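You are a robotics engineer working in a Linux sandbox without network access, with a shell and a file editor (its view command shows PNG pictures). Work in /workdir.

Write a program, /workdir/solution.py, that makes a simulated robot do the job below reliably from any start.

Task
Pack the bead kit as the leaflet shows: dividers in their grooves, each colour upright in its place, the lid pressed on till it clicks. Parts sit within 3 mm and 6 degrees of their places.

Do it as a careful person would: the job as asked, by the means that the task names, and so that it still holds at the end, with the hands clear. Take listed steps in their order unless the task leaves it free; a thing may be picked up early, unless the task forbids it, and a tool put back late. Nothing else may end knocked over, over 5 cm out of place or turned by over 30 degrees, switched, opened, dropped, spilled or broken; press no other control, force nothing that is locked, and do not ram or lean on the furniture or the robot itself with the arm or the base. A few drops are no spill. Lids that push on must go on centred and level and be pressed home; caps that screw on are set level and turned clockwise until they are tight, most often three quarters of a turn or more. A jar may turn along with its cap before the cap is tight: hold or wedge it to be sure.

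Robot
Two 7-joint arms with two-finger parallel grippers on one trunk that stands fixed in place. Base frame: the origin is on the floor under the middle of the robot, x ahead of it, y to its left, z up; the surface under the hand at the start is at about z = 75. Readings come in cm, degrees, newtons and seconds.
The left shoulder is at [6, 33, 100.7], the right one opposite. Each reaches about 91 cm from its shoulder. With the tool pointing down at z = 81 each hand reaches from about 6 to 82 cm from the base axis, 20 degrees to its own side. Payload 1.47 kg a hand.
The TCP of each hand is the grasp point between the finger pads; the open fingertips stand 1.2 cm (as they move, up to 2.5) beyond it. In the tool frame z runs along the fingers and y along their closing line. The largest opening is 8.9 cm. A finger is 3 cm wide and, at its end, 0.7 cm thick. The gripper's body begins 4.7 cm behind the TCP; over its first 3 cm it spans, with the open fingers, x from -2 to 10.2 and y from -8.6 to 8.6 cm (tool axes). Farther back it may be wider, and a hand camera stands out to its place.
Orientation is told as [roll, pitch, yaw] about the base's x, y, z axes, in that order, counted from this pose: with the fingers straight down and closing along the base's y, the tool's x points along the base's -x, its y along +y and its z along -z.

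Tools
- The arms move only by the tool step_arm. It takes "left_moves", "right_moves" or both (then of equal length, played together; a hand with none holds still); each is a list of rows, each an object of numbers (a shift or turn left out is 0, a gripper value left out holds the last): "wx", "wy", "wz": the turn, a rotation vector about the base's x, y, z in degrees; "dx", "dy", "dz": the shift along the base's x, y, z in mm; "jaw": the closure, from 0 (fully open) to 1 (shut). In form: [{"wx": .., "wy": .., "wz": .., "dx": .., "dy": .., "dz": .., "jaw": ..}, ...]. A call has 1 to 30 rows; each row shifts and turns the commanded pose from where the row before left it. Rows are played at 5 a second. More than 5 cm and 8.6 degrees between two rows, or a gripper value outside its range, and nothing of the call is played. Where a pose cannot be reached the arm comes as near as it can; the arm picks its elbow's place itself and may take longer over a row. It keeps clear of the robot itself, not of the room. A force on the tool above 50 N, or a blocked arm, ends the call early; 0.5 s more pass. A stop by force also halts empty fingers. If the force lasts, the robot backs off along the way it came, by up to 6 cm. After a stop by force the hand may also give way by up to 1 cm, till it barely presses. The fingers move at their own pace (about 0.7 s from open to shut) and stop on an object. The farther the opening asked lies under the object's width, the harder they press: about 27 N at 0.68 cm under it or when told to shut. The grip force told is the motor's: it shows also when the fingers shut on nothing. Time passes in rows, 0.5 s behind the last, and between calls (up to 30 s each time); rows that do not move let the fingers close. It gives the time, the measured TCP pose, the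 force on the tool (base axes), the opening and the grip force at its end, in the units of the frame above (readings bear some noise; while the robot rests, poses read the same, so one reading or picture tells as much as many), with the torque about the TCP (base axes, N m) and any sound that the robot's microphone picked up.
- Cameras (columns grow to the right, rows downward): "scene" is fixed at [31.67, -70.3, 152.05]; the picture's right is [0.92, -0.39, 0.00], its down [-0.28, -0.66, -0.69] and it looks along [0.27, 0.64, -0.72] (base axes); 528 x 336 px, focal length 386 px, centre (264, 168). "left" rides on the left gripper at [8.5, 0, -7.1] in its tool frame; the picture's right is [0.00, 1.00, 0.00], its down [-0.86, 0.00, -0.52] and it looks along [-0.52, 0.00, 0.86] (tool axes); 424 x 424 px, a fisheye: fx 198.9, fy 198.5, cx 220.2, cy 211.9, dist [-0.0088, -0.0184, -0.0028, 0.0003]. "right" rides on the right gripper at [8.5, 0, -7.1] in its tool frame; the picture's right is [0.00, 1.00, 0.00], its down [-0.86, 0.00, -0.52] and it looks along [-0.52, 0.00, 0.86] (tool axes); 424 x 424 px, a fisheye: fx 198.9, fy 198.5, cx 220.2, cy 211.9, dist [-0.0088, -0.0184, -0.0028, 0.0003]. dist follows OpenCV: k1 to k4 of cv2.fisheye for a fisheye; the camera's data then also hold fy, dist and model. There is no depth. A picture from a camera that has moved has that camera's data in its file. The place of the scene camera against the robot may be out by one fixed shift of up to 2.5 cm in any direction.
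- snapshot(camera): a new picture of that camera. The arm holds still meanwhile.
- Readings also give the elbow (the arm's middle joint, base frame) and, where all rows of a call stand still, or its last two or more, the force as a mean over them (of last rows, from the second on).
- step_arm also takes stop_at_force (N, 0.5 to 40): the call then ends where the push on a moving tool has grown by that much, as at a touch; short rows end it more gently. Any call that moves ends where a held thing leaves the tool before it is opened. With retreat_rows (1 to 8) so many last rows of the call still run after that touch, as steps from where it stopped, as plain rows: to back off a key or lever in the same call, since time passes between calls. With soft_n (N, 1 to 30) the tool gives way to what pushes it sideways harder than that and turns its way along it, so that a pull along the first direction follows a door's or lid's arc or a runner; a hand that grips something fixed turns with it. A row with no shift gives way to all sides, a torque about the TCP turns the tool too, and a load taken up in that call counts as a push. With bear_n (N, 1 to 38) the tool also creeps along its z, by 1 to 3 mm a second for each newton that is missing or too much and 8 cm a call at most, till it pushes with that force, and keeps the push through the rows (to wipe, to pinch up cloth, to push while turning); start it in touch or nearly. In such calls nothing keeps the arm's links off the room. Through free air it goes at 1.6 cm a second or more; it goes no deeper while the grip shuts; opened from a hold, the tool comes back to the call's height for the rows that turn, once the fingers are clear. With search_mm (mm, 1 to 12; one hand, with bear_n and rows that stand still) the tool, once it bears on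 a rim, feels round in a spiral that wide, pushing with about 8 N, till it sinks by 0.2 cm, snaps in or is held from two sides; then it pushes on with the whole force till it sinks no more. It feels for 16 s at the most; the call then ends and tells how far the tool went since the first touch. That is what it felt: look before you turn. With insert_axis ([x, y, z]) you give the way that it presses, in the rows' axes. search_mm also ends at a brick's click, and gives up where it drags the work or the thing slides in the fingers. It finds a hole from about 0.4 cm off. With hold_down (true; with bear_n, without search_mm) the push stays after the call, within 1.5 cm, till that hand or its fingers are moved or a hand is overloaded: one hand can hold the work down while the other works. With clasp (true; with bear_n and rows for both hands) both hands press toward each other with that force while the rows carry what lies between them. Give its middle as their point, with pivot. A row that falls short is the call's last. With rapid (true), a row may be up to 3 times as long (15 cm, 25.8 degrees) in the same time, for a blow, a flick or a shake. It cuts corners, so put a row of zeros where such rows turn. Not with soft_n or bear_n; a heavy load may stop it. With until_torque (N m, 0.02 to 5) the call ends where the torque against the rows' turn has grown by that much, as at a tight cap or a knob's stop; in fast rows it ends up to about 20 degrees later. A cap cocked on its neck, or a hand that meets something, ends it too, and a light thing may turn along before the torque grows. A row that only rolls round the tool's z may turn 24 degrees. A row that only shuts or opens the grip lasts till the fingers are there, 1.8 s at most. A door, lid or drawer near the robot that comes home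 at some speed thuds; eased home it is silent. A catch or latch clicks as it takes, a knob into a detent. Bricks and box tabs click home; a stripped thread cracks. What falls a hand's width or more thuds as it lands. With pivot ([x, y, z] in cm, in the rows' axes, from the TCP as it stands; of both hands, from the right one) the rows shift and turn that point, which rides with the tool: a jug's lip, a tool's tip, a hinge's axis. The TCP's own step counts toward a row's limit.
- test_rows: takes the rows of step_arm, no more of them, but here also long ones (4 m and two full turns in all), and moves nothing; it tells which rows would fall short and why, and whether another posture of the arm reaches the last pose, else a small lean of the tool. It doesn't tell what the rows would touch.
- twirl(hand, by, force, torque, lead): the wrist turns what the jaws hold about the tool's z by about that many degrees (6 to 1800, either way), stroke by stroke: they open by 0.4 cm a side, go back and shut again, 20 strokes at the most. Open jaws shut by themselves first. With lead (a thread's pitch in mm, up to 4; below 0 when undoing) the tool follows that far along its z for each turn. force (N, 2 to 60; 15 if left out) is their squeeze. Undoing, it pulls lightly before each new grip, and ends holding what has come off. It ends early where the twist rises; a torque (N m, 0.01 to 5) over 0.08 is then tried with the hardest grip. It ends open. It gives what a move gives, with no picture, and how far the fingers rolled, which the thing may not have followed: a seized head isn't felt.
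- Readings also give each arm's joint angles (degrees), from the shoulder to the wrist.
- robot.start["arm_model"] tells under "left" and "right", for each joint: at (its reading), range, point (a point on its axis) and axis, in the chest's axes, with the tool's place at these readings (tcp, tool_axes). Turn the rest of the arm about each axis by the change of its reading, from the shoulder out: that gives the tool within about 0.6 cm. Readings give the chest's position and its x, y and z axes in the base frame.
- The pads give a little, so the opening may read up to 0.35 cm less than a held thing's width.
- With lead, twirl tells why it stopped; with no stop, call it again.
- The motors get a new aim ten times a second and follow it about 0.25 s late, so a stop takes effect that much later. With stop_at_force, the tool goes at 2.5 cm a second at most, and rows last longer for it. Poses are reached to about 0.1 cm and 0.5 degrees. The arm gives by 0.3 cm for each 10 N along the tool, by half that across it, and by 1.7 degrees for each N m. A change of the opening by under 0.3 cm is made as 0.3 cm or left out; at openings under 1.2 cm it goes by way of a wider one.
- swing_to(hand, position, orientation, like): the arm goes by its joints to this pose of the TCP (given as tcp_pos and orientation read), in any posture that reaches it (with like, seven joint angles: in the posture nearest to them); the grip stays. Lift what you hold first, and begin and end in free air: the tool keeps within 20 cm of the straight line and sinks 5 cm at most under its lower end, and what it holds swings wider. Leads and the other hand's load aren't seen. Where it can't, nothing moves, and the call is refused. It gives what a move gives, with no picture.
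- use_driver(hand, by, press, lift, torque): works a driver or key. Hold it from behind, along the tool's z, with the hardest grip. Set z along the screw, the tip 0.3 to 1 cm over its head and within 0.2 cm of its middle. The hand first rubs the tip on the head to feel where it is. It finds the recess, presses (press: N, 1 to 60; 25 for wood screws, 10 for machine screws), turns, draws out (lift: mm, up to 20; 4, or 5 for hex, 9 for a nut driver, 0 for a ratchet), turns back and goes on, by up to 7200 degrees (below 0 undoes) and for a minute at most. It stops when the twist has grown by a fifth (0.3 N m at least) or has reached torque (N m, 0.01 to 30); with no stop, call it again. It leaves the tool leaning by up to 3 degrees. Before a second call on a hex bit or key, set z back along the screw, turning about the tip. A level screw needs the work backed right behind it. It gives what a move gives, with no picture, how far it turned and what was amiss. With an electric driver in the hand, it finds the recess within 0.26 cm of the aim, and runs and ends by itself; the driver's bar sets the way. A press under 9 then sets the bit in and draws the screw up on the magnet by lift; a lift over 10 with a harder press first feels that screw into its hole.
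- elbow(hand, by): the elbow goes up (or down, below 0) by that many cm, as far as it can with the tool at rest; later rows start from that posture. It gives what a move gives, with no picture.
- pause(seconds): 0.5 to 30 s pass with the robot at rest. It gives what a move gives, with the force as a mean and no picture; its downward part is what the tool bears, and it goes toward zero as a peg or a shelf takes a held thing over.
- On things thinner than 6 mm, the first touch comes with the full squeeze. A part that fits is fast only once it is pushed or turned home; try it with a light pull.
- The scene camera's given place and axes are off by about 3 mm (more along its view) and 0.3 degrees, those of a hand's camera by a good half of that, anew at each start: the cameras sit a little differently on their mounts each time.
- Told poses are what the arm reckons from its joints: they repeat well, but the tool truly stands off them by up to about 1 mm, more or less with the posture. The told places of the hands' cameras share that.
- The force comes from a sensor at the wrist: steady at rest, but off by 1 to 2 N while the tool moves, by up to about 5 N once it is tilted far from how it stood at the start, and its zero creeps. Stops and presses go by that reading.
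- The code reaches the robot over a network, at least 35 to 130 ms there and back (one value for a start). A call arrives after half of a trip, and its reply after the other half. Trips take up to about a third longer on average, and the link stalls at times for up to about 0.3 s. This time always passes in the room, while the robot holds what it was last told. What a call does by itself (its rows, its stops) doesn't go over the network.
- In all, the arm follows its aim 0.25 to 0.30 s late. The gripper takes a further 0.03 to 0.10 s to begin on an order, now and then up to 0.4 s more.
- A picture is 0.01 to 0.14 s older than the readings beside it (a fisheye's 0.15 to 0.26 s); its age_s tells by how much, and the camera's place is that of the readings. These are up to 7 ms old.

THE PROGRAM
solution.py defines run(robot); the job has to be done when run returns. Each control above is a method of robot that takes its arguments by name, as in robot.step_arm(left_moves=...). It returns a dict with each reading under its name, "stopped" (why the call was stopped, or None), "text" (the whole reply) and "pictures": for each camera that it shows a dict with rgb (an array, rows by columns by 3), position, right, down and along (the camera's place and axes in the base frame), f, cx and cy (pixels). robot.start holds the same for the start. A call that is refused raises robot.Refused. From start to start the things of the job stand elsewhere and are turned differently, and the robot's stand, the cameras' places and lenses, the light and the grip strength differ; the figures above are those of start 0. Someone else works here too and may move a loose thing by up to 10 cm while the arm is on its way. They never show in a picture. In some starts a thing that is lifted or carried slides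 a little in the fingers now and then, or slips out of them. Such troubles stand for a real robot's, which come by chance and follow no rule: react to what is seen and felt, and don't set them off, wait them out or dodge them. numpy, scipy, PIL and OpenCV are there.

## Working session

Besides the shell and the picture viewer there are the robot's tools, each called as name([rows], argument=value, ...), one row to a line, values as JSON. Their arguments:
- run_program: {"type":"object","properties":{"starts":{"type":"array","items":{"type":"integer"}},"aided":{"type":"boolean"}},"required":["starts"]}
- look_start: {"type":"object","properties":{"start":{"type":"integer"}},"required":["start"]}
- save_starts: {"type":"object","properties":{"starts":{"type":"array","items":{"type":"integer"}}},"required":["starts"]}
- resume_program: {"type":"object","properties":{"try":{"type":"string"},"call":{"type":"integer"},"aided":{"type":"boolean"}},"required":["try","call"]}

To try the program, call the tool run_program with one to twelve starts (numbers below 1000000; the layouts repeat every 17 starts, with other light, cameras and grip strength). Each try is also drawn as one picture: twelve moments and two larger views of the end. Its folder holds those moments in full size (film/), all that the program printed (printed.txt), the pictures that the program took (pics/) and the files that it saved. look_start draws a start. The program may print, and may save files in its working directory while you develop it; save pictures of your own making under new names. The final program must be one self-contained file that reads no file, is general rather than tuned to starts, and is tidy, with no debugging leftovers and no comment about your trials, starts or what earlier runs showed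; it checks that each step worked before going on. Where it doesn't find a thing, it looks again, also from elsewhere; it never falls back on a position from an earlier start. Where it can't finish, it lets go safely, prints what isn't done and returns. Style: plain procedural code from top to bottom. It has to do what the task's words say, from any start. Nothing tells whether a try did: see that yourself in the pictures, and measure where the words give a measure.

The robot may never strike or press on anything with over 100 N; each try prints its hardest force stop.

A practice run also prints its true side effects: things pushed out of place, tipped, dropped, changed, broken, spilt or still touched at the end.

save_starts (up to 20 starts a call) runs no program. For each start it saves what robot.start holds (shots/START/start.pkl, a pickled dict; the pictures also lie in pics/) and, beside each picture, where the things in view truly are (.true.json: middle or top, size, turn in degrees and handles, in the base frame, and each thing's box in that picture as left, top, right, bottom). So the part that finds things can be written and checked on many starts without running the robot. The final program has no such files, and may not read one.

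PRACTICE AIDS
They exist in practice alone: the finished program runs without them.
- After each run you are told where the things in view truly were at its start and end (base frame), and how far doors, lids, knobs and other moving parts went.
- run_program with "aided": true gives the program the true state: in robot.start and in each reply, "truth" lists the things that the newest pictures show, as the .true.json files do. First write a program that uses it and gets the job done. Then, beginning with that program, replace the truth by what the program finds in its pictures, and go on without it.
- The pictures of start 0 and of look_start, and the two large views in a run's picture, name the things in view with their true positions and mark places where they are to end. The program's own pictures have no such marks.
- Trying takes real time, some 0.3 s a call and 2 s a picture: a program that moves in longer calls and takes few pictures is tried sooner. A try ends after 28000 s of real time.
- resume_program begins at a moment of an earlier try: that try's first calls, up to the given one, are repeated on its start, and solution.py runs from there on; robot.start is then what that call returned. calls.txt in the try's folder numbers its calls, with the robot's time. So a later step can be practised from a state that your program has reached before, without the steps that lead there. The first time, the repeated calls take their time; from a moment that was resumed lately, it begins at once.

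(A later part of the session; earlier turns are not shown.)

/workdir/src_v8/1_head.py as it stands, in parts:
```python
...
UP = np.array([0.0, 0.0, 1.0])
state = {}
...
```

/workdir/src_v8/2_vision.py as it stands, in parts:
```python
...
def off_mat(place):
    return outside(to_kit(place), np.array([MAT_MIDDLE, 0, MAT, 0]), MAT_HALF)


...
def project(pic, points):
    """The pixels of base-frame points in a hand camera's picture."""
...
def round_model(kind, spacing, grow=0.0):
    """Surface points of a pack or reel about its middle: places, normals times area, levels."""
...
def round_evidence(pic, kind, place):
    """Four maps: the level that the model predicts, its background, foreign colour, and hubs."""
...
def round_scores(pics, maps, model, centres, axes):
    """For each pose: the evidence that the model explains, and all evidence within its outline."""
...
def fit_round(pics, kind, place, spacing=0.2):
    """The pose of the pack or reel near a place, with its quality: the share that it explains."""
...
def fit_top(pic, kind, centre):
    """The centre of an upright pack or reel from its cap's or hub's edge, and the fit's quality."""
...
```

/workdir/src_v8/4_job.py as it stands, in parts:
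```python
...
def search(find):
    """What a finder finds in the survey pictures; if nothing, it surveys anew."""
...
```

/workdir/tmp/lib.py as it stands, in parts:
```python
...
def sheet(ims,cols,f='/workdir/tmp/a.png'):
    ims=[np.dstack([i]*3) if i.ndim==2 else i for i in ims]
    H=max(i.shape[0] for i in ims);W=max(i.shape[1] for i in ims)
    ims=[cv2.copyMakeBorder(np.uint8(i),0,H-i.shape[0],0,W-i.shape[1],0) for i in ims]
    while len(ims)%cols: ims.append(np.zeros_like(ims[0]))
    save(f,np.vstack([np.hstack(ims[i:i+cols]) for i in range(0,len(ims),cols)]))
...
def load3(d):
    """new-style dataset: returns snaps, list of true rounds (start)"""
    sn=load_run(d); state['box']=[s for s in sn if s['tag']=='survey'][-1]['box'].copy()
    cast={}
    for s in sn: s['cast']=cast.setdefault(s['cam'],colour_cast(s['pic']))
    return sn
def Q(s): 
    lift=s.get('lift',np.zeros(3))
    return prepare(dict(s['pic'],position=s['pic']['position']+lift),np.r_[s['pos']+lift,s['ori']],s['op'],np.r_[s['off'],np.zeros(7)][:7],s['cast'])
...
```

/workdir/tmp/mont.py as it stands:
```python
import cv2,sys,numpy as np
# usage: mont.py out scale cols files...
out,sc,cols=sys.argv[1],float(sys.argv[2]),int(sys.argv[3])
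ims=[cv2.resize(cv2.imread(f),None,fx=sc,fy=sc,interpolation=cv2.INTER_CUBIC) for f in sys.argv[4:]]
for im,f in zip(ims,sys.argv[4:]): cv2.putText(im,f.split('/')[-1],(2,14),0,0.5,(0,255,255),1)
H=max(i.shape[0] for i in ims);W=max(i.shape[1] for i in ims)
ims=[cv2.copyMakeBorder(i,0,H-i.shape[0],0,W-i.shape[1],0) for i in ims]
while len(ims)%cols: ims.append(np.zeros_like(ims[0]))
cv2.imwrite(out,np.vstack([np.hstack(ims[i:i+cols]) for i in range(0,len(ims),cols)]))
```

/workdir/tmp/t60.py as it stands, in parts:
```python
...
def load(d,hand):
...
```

```bash
cd /workdir && n=$(grep -n SETBACK runs/052_start136/log.txt | head -1 | cut -d: -f1) && sed -n "$((n-36)),$((n+16))p" runs/052_start136/log.txt | cut -c1-200
```

```text
>> pick_divider ([67.07 20.41 78.2  90.  ], 9.70, [ 63.92 -17.24  78.6   90.  ])
  = plan_divider ([67.07 20.41 78.2 ], 180.00, [ 63.92 -17.24  78.6 ]) -> (left, 0.00, -20, -2.30) 
   287 r [66.34, -12.37, 88.05] [-0.1, -0.2, -90.1] F [-0.1, 0.6, -0.1] op 0.0 ey -27.0 j3 6.6 j7 -68.5   
   290 r [58.03, -34.89, 94.09] [0.4, -0.1, -60.1] F [-0.2, 0.4, 0.0] op 0.0 ey -33.89 j3 6.6 j7 -121.2   
   292 l [63.88, 20.41, 85.09] [-0.2, -19.8, 0.0] F [0.1, -0.1, 0.1] op 1.81 ey 32.6 j3 17.2 j7 -148.7   
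   293 l [63.89, 20.4, 83.13] [-0.2, -19.8, 0.1] F [0.1, -0.1, 0.2] op 1.81 ey 32.42 j3 15.6 j7 -146.7   
  snap 34 left
  = fit_outline  -> ([66.95 20.55 78.2  90.04], 1.00) 
   294 l [63.86, 20.57, 82.52] [0.3, -20.1, -0.1] F [0.2, -0.1, 0.2] op 1.81 ey 32.31 j3 14.6 j7 -145.5   
   296 l [63.77, 20.58, 82.05] [-0.2, -19.9, 0.1] F [0.1, 0.1, 0.1] op 1.81 ey 32.4 j3 14.8 j7 -145.8   
   296 l [63.78, 20.56, 81.65] [-0.2, -19.9, 0.1] F [0.2, -0.1, 0.2] op 1.81 ey 32.39 j3 14.4 j7 -145.3   
   298 l [63.8, 20.55, 80.2] [-0.2, -19.9, 0.1] F [0.2, 0.0, 0.2] op 1.81 ey 32.2 j3 13.0 j7 -143.8   
   299 l [63.8, 20.55, 80.2] [0.3, -20.1, -0.1] F [0.1, -0.1, 0.1] op 0.25 ey 32.11 j3 12.4 j7 -143.1   
   301 l [63.76, 20.55, 85.63] [0.3, -20.1, -0.1] F [0.3, 0.4, 0.1] op 0.25 ey 32.6 j3 17.6 j7 -148.3   
   306 l [60.77, -17.28, 85.58] [0.1, -20.4, 0.0] F [0.3, -0.1, 0.0] op 0.25 ey 15.69 j3 16.8 j7 -117.8   
  snap 35 left
     TRUTH short divider [64.0, -17.3, 82.7] 0.0 0
  = fit_outline  -> ([64.01 -9.92 79.8  -0.31], 1.00) 
  = fit_outline  -> ([ 64.07 -17.27  78.6   -0.31], 0.93) 
>> feel_in (left, [ 60.89 -17.25  80.63   0.   -20.    -0.31], 3.60, 0.50)
   307 l [60.87, -17.27, 85.17] [-0.1, -19.7, -0.4] F [0.3, 0.0, 0.0] op 0.25 ey 15.79 j3 17.2 j7 -118.8   
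   308 l [60.88, -17.25, 84.77] [-0.1, -19.7, -0.4] F [0.2, 0.1, 0.1] op 0.25 ey 15.7 j3 17.1 j7 -118.6   
   309 l [60.9, -17.2, 84.33] [0.2, -20.3, 0.0] F [0.1, -0.1, 0.1] op 0.25 ey 15.59 j3 16.5 j7 -117.5   
   311 l [60.94, -17.19, 83.63] [0.3, -20.3, 0.0] F [0.3, -0.1, -0.1] op 0.25 ey 15.52 j3 16.4 j7 -117.3  TOUCH 
>> wiggle (left, [ 60.89 -17.25  80.63   0.   -20.    -0.31], 0.12)
   317 l [61.06, -17.34, 83.46] [-0.1, -21.0, 0.1] F [-0.3, 0.4, 3.4] op 0.25 ey 15.49 j3 16.1 j7 -116.7   
   319 l [60.97, -17.32, 83.01] [-0.1, -20.7, 0.1] F [0.3, 0.0, -0.1] op 0.25 ey 15.4 j3 16.1 j7 -116.7  TOUCH 
>> wiggle (left, [ 60.89 -17.25  80.63   0.   -20.    -0.31], 0.20)
   325 l [61.02, -17.24, 82.82] [0.1, -20.7, 0.0] F [-0.2, 0.4, 2.7] op 0.25 ey 15.42 j3 16.0 j7 -116.6   
   326 l [61.01, -17.21, 82.79] [0.2, -20.5, 0.0] F [-0.2, -0.1, 0.3] op 0.25 ey 15.4 j3 16.1 j7 -116.8  TOUCH 
>> wiggle (left, [ 60.89 -17.25  80.63   0.   -20.    -0.31], 0.20)
   332 l [61.05, -17.3, 82.71] [0.0, -20.6, 0.1] F [-0.4, 0.4, 2.5] op 0.25 ey 15.39 j3 16.1 j7 -116.7   
   334 l [61.01, -17.33, 82.65] [0.1, -20.6, 0.1] F [-0.7, 0.5, 1.6] op 0.25 ey 15.41 j3 16.1 j7 -116.5  TOUCH 
>> wiggle (left, [ 60.89 -17.25  80.63   0.   -20.    -0.31], 0.30)
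   340 l [60.98, -17.25, 82.59] [-0.1, -20.7, 0.2] F [0.0, 0.1, 2.9] op 0.25 ey 15.51 j3 16.1 j7 -116.3   
   341 l [60.98, -17.22, 82.59] [-0.1, -20.6, 0.1] F [0.1, -0.5, 1.3] op 0.25 ey 15.52 j3 16.1 j7 -116.4  TOUCH 
!! SETBACK in put_divider the divider does not go into its grooves
>> let_go (left)
   342 l [60.95, -17.17, 85.01] [0.0, -20.5, 0.2] F [0.1, 0.0, 0.3] op 0.25 ey 15.69 j3 16.7 j7 -117.5   
   345 l [63.81, 20.64, 84.97] [0.4, -19.9, -0.2] F [0.1, 0.0, 0.0] op 0.25 ey 33.1 j3 20.2 j7 -146.4   
   347 l [63.82, 20.68, 83.17] [0.4, -19.9, -0.2] F [0.1, 0.0, 0.0] op 0.25 ey 33.09 j3 18.7 j7 -144.5   
>> feel_in (left, [ 63.8   20.55  80.22   0.3  -20.1   -0.1 ], 1.50, 0.40, 1.50)
   348 l [63.76, 20.56, 82.44] [0.4, -19.9, -0.2] F [0.0, 0.1, 0.1] op 0.25 ey 33.01 j3 18.0 j7 -143.5   
   349 l [63.88, 20.54, 82.12] [0.2, -20.3, -0.1] F [0.2, 0.0, 0.0] op 0.25 ey 33.0 j3 17.4 j7 -142.8   
   350 l [63.79, 20.56, 81.71] [0.4, -20.0, -0.2] F [0.3, 0.3, 0.1] op 0.25 ey 32.89 j3 17.3 j7 -142.7   
   352 l [63.74, 20.47, 80.3] [0.4, -19.9, -0.2] F [0.2, 0.2, 0.2] op 0.25 ey 32.8 j3 15.9 j7 -141.0  TOUCH 
   353 l [63.74, 20.47, 80.3] [0.4, -19.9, -0.2] F [0.2, 0.2, 0.3] op 1.08 ey 32.8 j3 15.9 j7 -141.0   
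   355 l [63.75, 20.53, 85.99] [0.4, -19.9, -0.2] F [0.2, 0.2, -0.2] op 1.08 ey 33.19 j3 21.6 j7 -146.9   
>> put_divider (4)
>> divider_is_home (4)
   356 l [63.76, 20.52, 87.96] [0.4, -19.9, -0.1] F [0.2, 0.2, -0.1] op 1.08 ey 33.21 j3 23.1 j7 -148.8   
   358 l [58.03, 35.07, 93.99] [-0.1, 0.0, 60.3] F [-0.3, -0.1, 0.1] op 1.08 ey 34.7 j3 14.8 j7 -119.7   
   361 r [64.07, -17.18, 86.15] [0.3, 0.0, -0.3] F [-0.2, 0.3, 0.4] op 5.53 ey -31.28 j3 18.6 j7 -157.6   
```

```bash
cd /workdir && python tmp/show.py 052_start132 tmp/a.png 1.2 3 58 59 61 && grep -n "def fit_round" -A62 src/2_vision.py
```

```text
525:def fit_round(pics, kind, place, spacing=0.2):
526-    """The pose of the pack or reel near a place, with its quality: the share that it explains."""
527-    maps = [round_evidence(pic, kind, place) for pic in pics]
528-    coarse, model = round_model(kind, 0.4), round_model(kind, spacing)
529-    shifts = np.arange(-1.2, 1.3, 0.6)
530-    centres = place + np.concatenate([grid(shifts, shifts, z) for z in (-0.7, 0.5)]).reshape(-1, 3)
531-
532-    def gain(centre, tilt, yaw):
533-        sunk = max((MAT if off_mat(centre) < -0.5 else TABLE) + HEIGHT / 2 - 0.2 - centre[2], 0)
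534-        astray = max(np.linalg.norm(centre - place) - 3, 0) + sunk
535-        explained = round_scores(pics, maps, model, centre[None], axis_of(tilt, yaw)[None])[0][0]
536-        return explained - 10 * astray
537-
538-    fits = []
539-    for tilt, step, trust in TILTS:
540-        yaws = np.arange(0, 360, step)
541-        table = np.array([round_scores(pics, maps, coarse, centres,
542-                                       np.tile(axis_of(tilt, yaw), (len(centres), 1)))[0]
543-                          for yaw in yaws])
544-        turn, shift = np.unravel_index(table.argmax(), table.shape)
545-        fit = descend(lambda x: -gain(x[:3], tilt, 30 * x[3]), [*centres[shift], yaws[turn] / 30],
546-                      [0.4, 0.4, 0.6, 0.5], 30 / spacing)
547-        on_edge = abs(off_mat(fit.x[:3]) - 2) < 1.3
548-        hovers = on_edge and fit.x[2] > TABLE + HEIGHT / 2 + 0.25
549-        trust *= 0.85 if tilt % 90 and not on_edge else 0.94 if tilt == 0 and hovers else 1
550-        fits.append((-fit.fun * trust, tilt, fit.x[:3], 30 * fit.x[3]))
551-    _, tilt, centre, yaw = max(fits, key=lambda fit: fit[0])
552-    levels = np.array([FLOOR] if in_box(centre) else [TABLE, MAT, MAT + LID_PLATE])
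553-    levels += RADIUS if tilt == 90 else HEIGHT / 2
554-    z = levels[abs(levels - centre[2]).argmin()]
555-    if tilt % 90 == 0 and abs(z - centre[2]) < 0.9:
556-        fit = descend(lambda x: -gain(np.r_[x, z], tilt, yaw), centre[:2], [0.2, 0.2], 60)
557-        centre = np.r_[fit.x, z]
558-    halo = round_model(kind, 0.4, 1.0)
559-    around = round_scores(pics, maps, halo, centre[None], axis_of(tilt, yaw)[None])[1][0]
560-    explained = gain(centre, tilt, yaw)
561-    return {'kind': kind, 'centre': centre, 'tilt': tilt, 'yaw': yaw, 'gain': explained,
562-            'quality': explained / (around + 0.3) * (1.4 if in_box(centre) else 1)}
563-
564-
565-def fit_top(pic, kind, centre):
566-    """The centre of an upright pack or reel from its cap's or hub's edge, and the fit's quality."""
567-    if kind == 'reel':
568-        radius, image, marks = HUB, pic['value'], hub_dots(pic)
569-    else:
570-        radius, image = RADIUS - 0.05, pic['value'] * pic['saturation']
571-        marks = ramp(round_evidence(pic, kind, centre)[..., 0], 0.6, 1) * image
572-    area = centre + grid(*[np.arange(-3.5, 3.55, 0.1)] * 2, HEIGHT / 2)
573-    [(contrast, top)] = find_rectangles([pic], [marks], area, (0.8 * radius,) * 2, radius / 2, [0])
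574-    normals = np.array([heading(angle) for angle in range(0, 360, 10)])
575-    top, quality = fit_outline(pic, image, (radius * normals, normals), top, 6, (0, 1),
576-                               99 if kind == 'reel' else 1)
577-    return top[:3] - HEIGHT / 2 * UP, quality * (contrast > 0.1)
578-
579-
580-def find_rounds(pics, kind):
581-    """The likely packs or reels of a kind in the pictures, on the table or on top of the box."""
582-    maps = [round_evidence(pic, kind, pic['position'] - 25 * UP) for pic in pics]
583-    blobs = [abs(image[..., 0] - image[..., 1]) - image[..., 2] for image in maps]
584-    over_box = from_kit(grid(np.arange(-9, 9, 0.4), np.arange(-16, 16, 0.4), RIM + 1.3))
585-    peaks = find_rectangles(pics, blobs, kit_area(13, 0.4, MAT + 1.5), (1.5, 1.5), 2.0, [0],
586-                            16 if kind == 'reel' else 4)
587-    peaks += find_rectangles(pics, blobs, over_box, (1.5, 1.5), 2.0, [0], 2)
```

View /workdir/tmp/a.png

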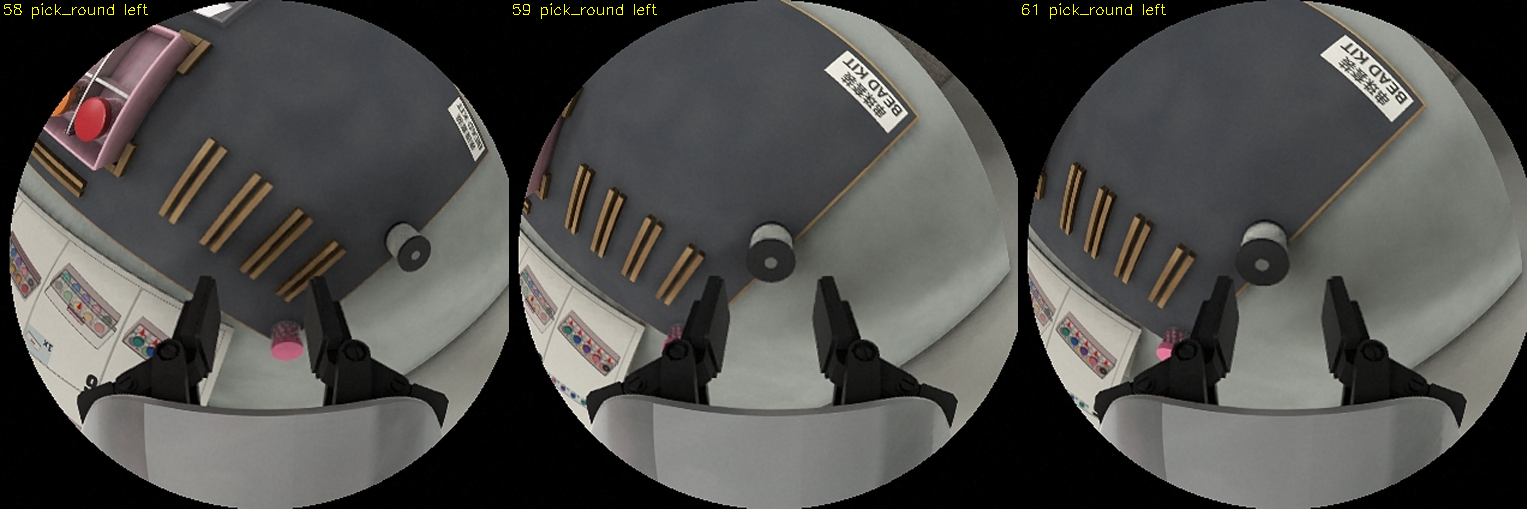

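```bash
cd /workdir && sed -n 425,524p src/2_vision.py && sed -n 587,595p src/2_vision.py && cat tmp/lib.py && ls tmp/*.py | tr '\n' ' ' && cat tmp/t34.py
```

```text
# ---------------------------------------------------------------- packs and reels

def round_model(kind, spacing, grow=0.0):
    """Surface points of a pack or reel about its middle: places, normals times area, levels."""
    radius, top = RADIUS + grow, HEIGHT / 2 + grow
    taper = 0.0 if kind == 'reel' or grow else 0.14
    rings = []
    rows = round(2 * top / spacing)
    for z in (np.arange(rows) + 0.5) * 2 * top / rows - top:
        level = float(abs(z) < 1.25) if kind == 'reel' else 1.0 if z > 0.8 else 0.5
        slope = taper if z < 0.8 else 0.0
        rings.append((radius + slope * (z - 0.8), z, 1, -slope, 2 * top / rows, level))
    for end, size in ((1, radius), (-1, radius - 2.3 * taper)):
        rows = round(size / spacing)
        for r in (np.arange(rows) + 0.5) * size / rows:
            level = float(r < HUB and end > 0) if kind == 'reel' else 1.0 if end > 0 else 0.5
            rings.append((r, end * top, 0, end, size / rows, level))
    points, patches, levels = [], [], []
    for r, z, outward, upward, width, level in rings:
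        count = max(round(2 * np.pi * r / spacing / 1.5), 6)
        for angle in (np.arange(count) + len(points) * 0.618) * 360 / count:
            points.append(r * heading(angle) + z * UP)
            patches.append((outward * heading(angle) + upward * UP) * width * 2 * np.pi * r / count)
            levels.append(level)
    return np.array(points), np.array(patches), np.array(levels)


def hub_dots(pic):
    """Small bright spots with dark grey all round them, such as a reel's hub."""
    value = cv2.GaussianBlur(np.nan_to_num(pic['value'], nan=3), (3, 3), 0.6)
    grey = ramp(cv2.blur(np.nan_to_num(pic['saturation']), (7, 7)), 0.25, 0.15)
    dots = []
    for radius in (3, 4, 6, 9):
        ring = cv2.circle(np.zeros((2 * radius + 1,) * 2, np.uint8), (radius, radius), radius, 1)
        around = cv2.dilate(value, ring)
        dots.append(ramp(value - around, 0.1, 0.35) * ramp(around, 1.9, 1.6))
    return np.max(dots, 0) * grey


def round_evidence(pic, kind, place):
    """Four maps: the level that the model predicts, its background, foreign colour, and hubs."""
    saturation = pic['saturation']
    if kind == 'reel':
        level = ramp(pic['value'] + 2 * np.minimum(saturation, 0.15), 1.2, 1.65)
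        hubs = hub_dots(pic)
        table = [1 - covered(pic, MAT_MIDDLE, np.add(MAT_HALF, doubt), [MAT])
                 for doubt in (0.8, -0.5)]
        ground = np.clip(np.nan_to_num(level), *table)
        window = int(4.2 * pic['f'] / np.linalg.norm(place - pic['position']))
        wide = cv2.morphologyEx(np.nan_to_num(abs(level - ground), nan=1), cv2.MORPH_OPEN,
                                np.ones((window, window), np.uint8))
        ground += wide * (1 - 2 * ground)
        foreign = ramp(saturation * pic['value'], 0.3, 0.5)
        box, grey = covered(pic, 0, BOX_HALF, [RIM]) > 0, ramp(saturation, 0.17, 0.11)
        ground[box], foreign[box] = (level + grey)[box], 0.5 * (1 - grey[box])
    else:
        cap_hue, cap_spread, cap_saturation, hue, spread, low = COLOURS[kind]
        if kind == 'pink':
            low += 0.1 * covered(pic, 0, np.add(BOX_HALF, 0.2), np.linspace(MAT, RIM, 4))
        body = ramp(saturation, low, low + 0.12) * hue_match(pic, hue, spread)
        cap = ramp(saturation / cap_saturation, 0.68, 0.9) * hue_match(pic, cap_hue, cap_spread)
        level = np.maximum(cap, (body + cap) / 2) * ramp(pic['value'], 0.3, 0.5)
        foreign = ramp(saturation, 0.45, 0.6) * (1 - hue_match(pic, cap_hue, cap_spread + 4))
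        ground = hubs = np.zeros_like(level)
    return cv2.GaussianBlur(np.float32(np.dstack([level, ground, foreign, hubs])), (3, 3), 0.7)


def in_sight(points, views):
    """False for points behind the box's walls or in the gloom between its dividers."""
    height = points[..., 2]
    at_rim = points + views * (np.maximum(RIM - height, 0) / views[..., 2])[..., None]
    return np.where(in_box(points), in_box(at_rim) & (height > FLOOR + 1.7), ~in_box(at_rim))


def round_scores(pics, maps, model, centres, axes):
    """For each pose: the evidence that the model explains, and all evidence within its outline."""
    first = np.cross(axes, [0.31, 0.17, 0.93])
    first /= np.linalg.norm(first, axis=1, keepdims=True)
    frames = np.stack([first, np.cross(axes, first), axes], 1)
    points, patches = centres[:, None] + model[0] @ frames, model[1] @ frames
    explained = present = 0
    for pic, image in zip(pics, maps):
        view = pic['position'] - points
        weight = 400 * np.maximum((patches * view).sum(-1), 0) / (view ** 2).sum(-1) ** 1.5
        if in_box(centres[0], 6):
            weight *= in_sight(points, view)
        level, ground, foreign, hubs = np.moveaxis(sample(pic, image, points), -1, 0)
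        signal = (level - ground) ** 2
        bonus = 10 * hubs * model[2] * (model[1][:, 2] > 0)
        explained += np.nansum(weight * (signal - (level - model[2]) ** 2 - foreign + bonus), 1)
        present += np.nansum(weight * signal, 1)
    return explained, present


def axis_of(tilt, yaw):
    return np.sin(np.radians(tilt)) * heading(yaw) + np.cos(np.radians(tilt)) * UP


    peaks += find_rectangles(pics, blobs, over_box, (1.5, 1.5), 2.0, [0], 2)
    places = [pose[:3] for contrast, pose in peaks if contrast > 0.06]
    if kind == 'reel':
        hubs = [image[..., 3] for image in maps]
        peaks = find_rectangles(pics, hubs, kit_area(13, 0.25, MAT + 2.5), (0.9, 0.9), 2.0, [0], 6)
        places += [pose[:3] - UP for contrast, pose in peaks if contrast > 0.01]
    return [fit_round(pics, kind, place, 0.4) for place in places]
import sys; sys.path.insert(0,'/workdir/tmp')
import warnings; warnings.filterwarnings('ignore')
exec(open('/workdir/src/1_head.py').read()+open('/workdir/src/2_vision.py').read())
from ds import load_run, RUNS
from cam import save
import pickle
def P(s,offset=np.zeros(3)): return prepare(s['pic'],np.r_[s['pos'],s['ori']],s['op'],offset)
def setbox(sn):
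    X,Y,_=[t for t in sn[0]['truth'] if 'long' in t['name']][0]['centre']; state['box']=np.array([X-9.5,Y,RIM,0]); return X,Y
def sheet(ims,cols,f='/workdir/tmp/a.png'):
    ims=[np.dstack([i]*3) if i.ndim==2 else i for i in ims]
    H=max(i.shape[0] for i in ims);W=max(i.shape[1] for i in ims)
    ims=[cv2.copyMakeBorder(np.uint8(i),0,H-i.shape[0],0,W-i.shape[1],0) for i in ims]
    while len(ims)%cols: ims.append(np.zeros_like(ims[0]))
    save(f,np.vstack([np.hstack(ims[i:i+cols]) for i in range(0,len(ims),cols)]))
def label(im,t):
    im=np.ascontiguousarray(im); cv2.putText(im,t,(2,12),0,0.42,(255,255,0),1); return im
def load2(d):
    """dataset with the TCP taken from the camera's place, and per-hand offsets"""
    sn=load_run(d); setbox(sn); mount={}
    for s in sn[:3]:
        if s['cam']!='scene': mount[s['cam']]=tool_axes(s['ori'])@(np.array(s['pic']['position'])-s['pos'])
    for s in sn:
        if s['cam']!='scene': s['pos']=np.array(s['pic']['position'])-mount[s['cam']]@tool_axes(s['ori'])
    off={}
    for h in SIDE:
        o=[camera_offset(P(s)) for s in sn if s['cam']==h and s['tag'] in('long over','short over') and s['op']>.1 and abs(s['ori'][1])<3]
        o=[v for v in o if v is not None]
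        off[h]=np.median(o,0) if o else None; off[h+'all']=o
    return sn,off
import glob
def load3(d):
    """new-style dataset: returns snaps, list of true rounds (start)"""
    sn=load_run(d); state['box']=[s for s in sn if s['tag']=='survey'][-1]['box'].copy()
    cast={}
    for s in sn: s['cast']=cast.setdefault(s['cam'],colour_cast(s['pic']))
    return sn
def Q(s): 
    lift=s.get('lift',np.zeros(3))
    return prepare(dict(s['pic'],position=s['pic']['position']+lift),np.r_[s['pos']+lift,s['ori']],s['op'],np.r_[s['off'],np.zeros(7)][:7],s['cast'])
def true_rounds(sn):
    T={}
    for s in sn:
        for t in s['truth']:
            if 'pack' in t['name'] or 'reel' in t['name']: T[tuple(t['centre'])]=t
    return list(T.values())
SURVEYS=['/workdir/runs/'+x for x in '019_start1 012_start2 010_start3 011_start4 015_start5 019_start6 019_start7 015_start8 012_start11 019_start12 010_start13 010_start14 010_start15 010_start16'.split()]
tmp/base.py tmp/boxfit.py tmp/cam.py tmp/chk.py tmp/col.py tmp/ds.py tmp/e1.py tmp/e2.py tmp/e3.py tmp/e4.py tmp/e5.py tmp/e6.py tmp/e7.py tmp/e8.py tmp/ed.py tmp/edit1.py tmp/edit2.py tmp/edit3.py tmp/lay.py tmp/leafs.py tmp/lib.py tmp/mk_strays.py tmp/mont.py tmp/p1.py tmp/p2.py tmp/p3.py tmp/p4.py tmp/pl_vision.py tmp/plates.py tmp/res.py tmp/show.py tmp/slip.py tmp/t1.py tmp/t10.py tmp/t11.py tmp/t12.py tmp/t13.py tmp/t14.py tmp/t15.py tmp/t16.py tmp/t17.py tmp/t18.py tmp/t19.py tmp/t2.py tmp/t20.py tmp/t21.py tmp/t22.py tmp/t23.py tmp/t24.py tmp/t25.py tmp/t26.py tmp/t27.py tmp/t3.py tmp/t30.py tmp/t31.py tmp/t32.py tmp/t33.py tmp/t34.py tmp/t35.py tmp/t36.py tmp/t37.py tmp/t38.py tmp/t39.py tmp/t4.py tmp/t40.py tmp/t41.py tmp/t42.py tmp/t43.py tmp/t44.py tmp/t45.py tmp/t46.py tmp/t47.py tmp/t48.py tmp/t5.py tmp/t50.py tmp/t51.py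 tmp/t52.py tmp/t53.py tmp/t54.py tmp/t55.py tmp/t56.py tmp/t57.py tmp/t58.py tmp/t59.py tmp/t6.py tmp/t60.py tmp/t61.py tmp/t62.py tmp/t63.py tmp/t64.py tmp/t65.py tmp/t66.py tmp/t7.py tmp/t70.py tmp/t71.py tmp/t72.py tmp/t73.py tmp/t74.py tmp/t75.py tmp/t76.py tmp/t8.py tmp/t80.py tmp/t81.py tmp/t82.py tmp/t83.py tmp/t84.py tmp/t85.py tmp/t86.py tmp/t9.py tmp/unused.py tmp/zoom.py # close-up test of fit_round on logged pick_round pairs
from lib import *
import re,os
from multiprocessing import Pool
cv2.setNumThreads(1)
def one(d):
    sn=load3(d); L=open(d+'/log.txt').read().split('\n'); last=[]; out=[]; Qs=[]; done=set()
    for l in L:
        m=re.match(r'  snap (\d+)',l)
        if m: last.append(int(m[1]))
        m=re.search(r'fit_round 2 \{kind=(\w+) centre=\[([^\]]*)\]',l)
        if m:
            kind=m[1]; place=np.array(m[2].split(),float); S=[sn[i] for i in last[-2:]]; state['box']=S[-1]['box']
            T=[t for t in S[-1]['truth'] if 'centre' in t and ('reel' if kind=='reel' else 'pack') in t['name']]
            t=min(T,key=lambda t:np.linalg.norm(place-t['centre']))
            if np.linalg.norm(place-t['centre'])>2 or (kind,tuple(t['centre'])) in done: continue
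            done.add((kind,tuple(t['centre'])))
            pics=[Q(s) for s in S]; r=fit_round(pics,kind,np.array(t['centre'])+[.2,-.2,0]); r2=fit_round(pics[1:],kind,r['centre'],.4)
            e=r['centre']-t['centre']; Qs.append((kind,r['quality'],r2['quality'],np.linalg.norm(e[:2]),t['tilt']))
            if min(r['quality'],r2['quality'])<.55 or np.linalg.norm(e[:2])>.25 or abs(r['tilt']-t['tilt'])>5: out.append('%s#%d q%.2f/%.2f e%.2f t%d/%d'%(kind,last[-1],r['quality'],r2['quality'],np.linalg.norm(e[:2]),r['tilt'],t['tilt']))
    return d[-11:]+' '+' | '.join(out),Qs
if __name__=='__main__':
    D=[d for pat in (sys.argv[1:] or ['01[1259]_*']) for d in sorted(glob.glob('/workdir/runs/'+pat)) if os.path.exists(d+'/snaps.pkl')]; A=[]
    with Pool(2) as p:
        for o,q in p.imap(one,D):
            A+=q
            if len(o)>13: print(o)
    for k in dict.fromkeys(LEAFLET):
        a=np.array([x[1:4] for x in A if x[0]==k]); print(k,len(a),'q med/min',np.median(a[:,:2],0).round(2),a[:,:2].min(0).round(2),'e',np.median(a[:,2]).round(2),a[:,2].max().round(2))
```

```bash
cd /workdir && cat > tmp/t90.py <<'E'
from lib import *
sn=load3('/workdir/runs/052_start132')
S=[sn[58],sn[59]]; state['box']=S[-1]['box']; pics=[Q(s) for s in S]
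true=np.array([49.3,34.5,77.7]); wrong=np.array([49.1,35.67,76.5])
print('box',state['box'],'off_mat',off_mat(true),off_mat(wrong))
maps=[round_evidence(p,'reel',true) for p in pics]; model=round_model('reel',0.2)
for c in (true,true+[-.1,0,0],wrong):
    print(c,[round_scores([p],[m],model,c[None],UP[None])[0][0].round(1) for p,m in zip(pics,maps)])
for pl in (true,[49.23,34.48,77.7]):
    print(fit_round(pics,'reel',np.array(pl)))
ims=[]
for p,m,s in zip(pics,maps,S):
    uv=project(p,true[None])[0] if 'project' in globals() else None
    u,v=np.int_(uv[:2]); sl=np.s_[max(v-45,0):v+45,max(u-45,0):u+45]
    ims+=[cv2.resize(s['pic']['rgb'][sl],None,fx=3,fy=3,interpolation=0)]+[cv2.resize(np.nan_to_num(m[sl][...,k])*255,None,fx=3,fy=3,interpolation=0) for k in range(4)]
sheet(ims,5)
E
grep -n "^def " src/2_vision.py | tr '\n' ' '; grep -n "def off_mat" -A4 src/2_vision.py; cd tmp && python t90.py
```

```text
5:def heading(yaw): 9:def bearing(vector): 13:def wrap(angle, period=360): 17:def turned(vectors, yaw): 21:def frame(angles): 26:def tool_axes(angles): 30:def grid(xs, ys, z): 34:def from_kit(points): 38:def to_kit(points): 42:def outside(places, pose, half): 48:def in_box(place, margin=0): 52:def off_mat(place): 56:def kit_area(margin, step, z): 62:def descend(misfit, start, steps, limit): 70:def project(pic, points): 79:def sample(pic, image, points): 85:def gripper_mask(pic, opening): 99:def covered(pic, middle, half, heights): 110:def colour_cast(raw): 117:def corrected(pic, error): 124:def prepare(raw, tool, opening, error, cast): 144:def ramp(values, low, high): 148:def hue_match(pic, hue, spread): 152:def box_pink(pic): 159:def find_rectangles(pics, maps, area, half, margin, yaws, count=1): 186:def rectangle(half, spacing=0.4): 198:def laid(outline, pose): 202:def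 find_edges(pic, image, points, normals, overhang, width): 218:def fit_outline(pic, image, outline, pose, reach, free=(0, 1, 3), overhang=0.3): 241:def fit_box(pic, reach): 245:def fingertips(tool): 253:def fit_camera(pics): 281:def thin_lines(pic): 288:def on_rack(pics, pose, length): 296:def find_dividers(pics, length): 306:def fit_divider_sides(pic, pose, length, free=(0, 1, 3)): 313:def find_lid(pics): 330:def fit_lid(pic): 342:def find_handle_at_box(pics): 355:def divider_white(pic): 359:def strip_contrast(pics, maps, pose, outline, gap): 370:def fit_stray(pics, pose, length): 385:def among(pose, length, dividers): 394:def is_stray(fit, dividers, least): 399:def find_strays(pics, length, dividers): 415:def top_side(pics, stray): 429:def round_model(kind, spacing, grow=0.0): 454:def hub_dots(pic): 466:def round_evidence(pic, kind, place): 494:def in_sight(points, views): 501:def round_scores(pics, maps, model, centres, axes): 521:def axis_of(tilt, yaw): 525:def fit_round(pics, kind, place, spacing=0.2): 565:def fit_top(pic, kind, centre): 580:def find_rounds(pics, kind): 52:def off_mat(place):
53-    return outside(to_kit(place), np.array([MAT_MIDDLE, 0, MAT, 0]), MAT_HALF)
54-
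55-
56-def kit_area(margin, step, z):
box [ 5.38638585e+01 -4.66624348e-02  7.98000000e+01  1.70686816e-01] off_mat -1.1398949324395033 0.030695684357382902
[49.3 34.5 77.7] [np.float64(8.2), np.float64(8.6)]
[49.2 34.5 77.7] [np.float64(8.6), np.float64(9.0)]
[49.1  35.67 76.5 ] [np.float64(8.1), np.float64(0.9)]
{'kind': 'reel', 'centre': array([49.10121214, 35.67341704, 76.5       ]), 'tilt': 0, 'yaw': np.float64(7.15884056853144), 'gain': np.float64(9.016433212339027), 'quality': np.float64(0.6364000252787408)}
{'kind': 'reel', 'centre': array([49.10139032, 35.65662627, 76.5       ]), 'tilt': 0, 'yaw': np.float64(13.37279991538101), 'gain': np.float64(9.018458232628877), 'quality': np.float64(0.6379025630791199)}
```

View /workdir/tmp/a.png

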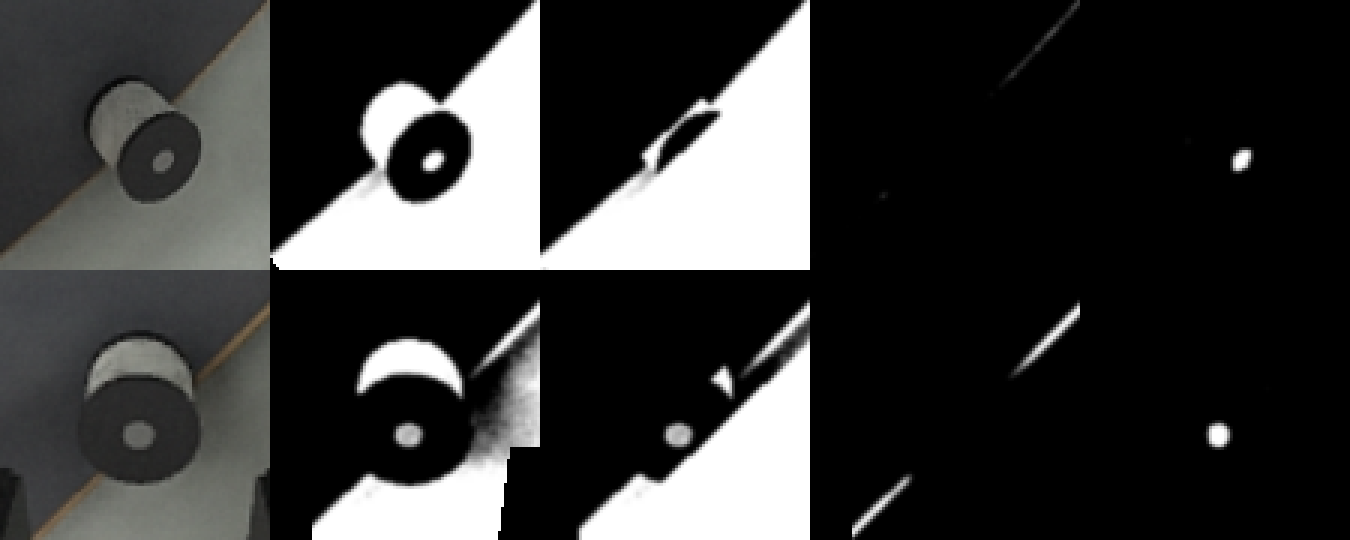

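```bash
cd /workdir && nproc && ls -d runs/04[4-7]_* runs/052_* | wc -l && cat > tmp/t91.py <<'E'
# close-up fits from the logged first guesses, for variants of the coarse grid
from lib import *
import re,os,inspect
from multiprocessing import Pool
cv2.setNumThreads(1)
src=open('/workdir/src_v8/2_vision.py').read(); src=src[src.index('def fit_round('):src.index('def fit_top(')]
V={}
for name,s in (('old',src),('z0',src.replace('(-0.7, 0.5)','(-0.7, 0, 0.6)'))):
    g=dict(globals()); exec(s,g); V[name]=g['fit_round']
def one(d):
    sn=load3(d); L=open(d+'/log.txt').read().split('\n'); last=[]; R=[]; place=None
    for l in L:
        m=re.match(r'  snap (\d+)',l)
        if m: last.append(int(m[1]))
        m=re.search(r'>> pick_round \(\w+, \{kind=(\w+) centre=\[([^\]]*)\]',l)
        if m: place=np.array(m[2].split(),float)
        m=re.search(r'fit_round 2 \{kind=(\w+) centre=\[([^\]]*)\]',l)
        if m:
            kind=m[1]; S=[sn[i] for i in last[-2:]]; state['box']=S[-1]['box']; first,place=place,np.array(m[2].split(),float)
            T=[t for t in S[-1]['truth'] if 'centre' in t and ('reel' if kind=='reel' else 'pack') in t['name']]
            if not T: continue
            t=min(T,key=lambda t:np.linalg.norm(first-t['centre']))
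            if np.linalg.norm(first-t['centre'])>2: continue
            if kind!='reel' and t['tilt']==0 and off_mat(first)<-2: continue
            pics=[Q(s) for s in S]; row=[d[-12:],last[-1],kind,t['tilt']]
            for f in V.values():
                r=f(pics,kind,first); e=r['centre']-t['centre']; row+=[round(np.linalg.norm(e),2),r['tilt'],round(r['quality'],2)]
            R.append(row)
    return R
if __name__=='__main__':
    D=[d for pat in sys.argv[1:] for d in sorted(glob.glob('/workdir/runs/'+pat)) if os.path.exists(d+'/snaps.pkl')]; A=[]
    with Pool(2) as p:
        for R in p.imap(one,D): A+=R
    print(len(A))
    for k in range(len(V)): print(list(V)[k],'median',np.median([a[4+3*k] for a in A]),'bad',sum(a[4+3*k]>.4 or abs(a[5+3*k]-a[3])>8 for a in A))
    for a in A:
        if any(a[4+3*k]>.4 or abs(a[5+3*k]-a[3])>8 for k in range(len(V))): print(*a)
E
cd tmp && time timeout 560 python t91.py '052_*' '047_*' '046_*'
```

```text
2
38
175
old median 0.11 bad 5
z0 median 0.1 bad 4
052_start132 59 reel 0 1.68 0 0.64 0.08 0 1.27
052_start132 61 reel 0 1.6 0 0.65 1.6 0 0.65
047_start100 89 reel 27 0.56 28 0.82 0.56 28 0.82
047_start100 91 reel 27 0.9 28 0.86 0.55 28 0.88
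047_start100 112 reel 90 3.0 28 0.44 2.42 28 0.41
real	1m10.774s
user	2m15.701s
sys	0m1.373s
```

```bash
cd /workdir && ls runs/051_start136/pics | head -5; ls runs/051_start136/pics/*.png | wc -l; ls runs/051_start137/pics/*.png | wc -l; cat runs/051_start136/printed.txt runs/051_start137/printed.txt; python - <<'E'
import json,glob
for s in (136,137):
    fs=sorted(glob.glob('/workdir/runs/051_start%d/pics/*.json'%s))
    print(s)
    out=[]
    for f in fs[50:80]:
        j=json.load(open(f)); out.append('%s %s'%(f.split('/')[-1][:-5],[round(x) for x in j['position']]))
    print(' | '.join(out))
E
```

```text
000_left.json
000_left.png
000_right.json
000_right.png
000_scene.json
114
114
cell 6 (reel): the fingers missed it.
The kit is packed and its lid has clicked.
cell 6 (reel): the fingers missed it.
The kit is packed and its lid has clicked.
136
325_right [61, -32, 93] | 328_right [67, -21, 92] | 339_right [58, -10, 93] | 348_right [58, -10, 93] | 356_right [58, -10, 93] | 365_right [58, -10, 93] | 369_left [60, 14, 93] | 372_left [58, 23, 91] | 391_right [42, -4, 93] | 393_right [40, 8, 92] | 404_right [58, -15, 92] | 413_right [58, -15, 93] | 415_right [54, -26, 93] | 418_right [46, -35, 92] | 429_right [58, -20, 93] | 438_right [58, -20, 93] | 446_right [58, -20, 93] | 451_left [50, 0, 93] | 454_left [48, 12, 92] | 465_left [53, 0, 93] | 467_left [49, -4, 100] | 469_left [57, 9, 100] | 471_left [46, 8, 100] | 473_left [51, 21, 100] | 475_left [75, 15, 100] | 479_right [52, -12, 100] | 481_right [61, -26, 100] | 483_right [47, -26, 100] | 485_right [53, -39, 100] | 487_right [77, -37, 100]
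137
316_right [47, -16, 93] | 319_right [41, -26, 92] | 330_right [48, -10, 92] | 339_right [48, -10, 93] | 347_left [44, 20, 93] | 350_left [56, 21, 89] | 368_left [50, 0, 93] | 371_left [38, -5, 86] | 389_left [29, -3, 93] | 391_left [30, 9, 92] | 402_left [48, -15, 93] | 411_left [48, -15, 93] | 415_right [49, -27, 93] | 418_right [40, -35, 92] | 429_right [48, -20, 92] | 438_right [48, -20, 93] | 442_left [42, 3, 93] | 445_left [40, 15, 92] | 457_left [43, 0, 93] | 459_left [42, -5, 100] | 461_left [50, 8, 100] | 463_left [36, 9, 100] | 465_left [41, 22, 100] | 467_left [68, 14, 100] | 470_right [42, -12, 100] | 473_right [51, -26, 100] | 475_right [37, -26, 100] | 477_right [44, -39, 100] | 479_right [69, -37, 100] | 484_left [47, 8, 93]
```

```bash
cd /workdir && python tmp/mont.py tmp/a.png 0.9 4 runs/051_start136/pics/{451,454,469,471}_left.png runs/051_start137/pics/{442,445,461,463}_left.png; sed -n 449,468p runs/051_start136/calls.txt | tr '\n' ';'; echo; sed -n 440,460p runs/051_start137/calls.txt | tr '\n' ';'
```

```text
449 722.2 s step_arm;450 723.2 s step_arm;451 724.2 s step_arm;452 726.0 s step_arm;453 727.3 s step_arm;454 728.5 s step_arm;455 731.3 s step_arm;456 731.4 s snapshot;457 732.5 s step_arm;458 733.5 s step_arm;459 734.5 s step_arm;460 735.5 s step_arm;461 737.1 s step_arm;462 738.3 s step_arm;463 739.9 s step_arm;464 741.1 s step_arm;465 741.2 s snapshot;466 742.5 s step_arm;467 743.8 s step_arm;468 745.8 s step_arm;
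440 675.5 s step_arm;441 676.7 s step_arm;442 678.2 s step_arm;443 679.2 s step_arm;444 680.1 s step_arm;445 681.9 s step_arm;446 683.1 s step_arm;447 684.2 s step_arm;448 687.4 s step_arm;449 687.5 s snapshot;450 688.5 s step_arm;451 689.5 s step_arm;452 690.4 s step_arm;453 691.4 s step_arm;454 692.7 s step_arm;455 693.9 s step_arm;456 695.3 s step_arm;457 696.4 s step_arm;458 696.5 s snapshot;459 697.8 s step_arm;460 699.0 s step_arm;
```

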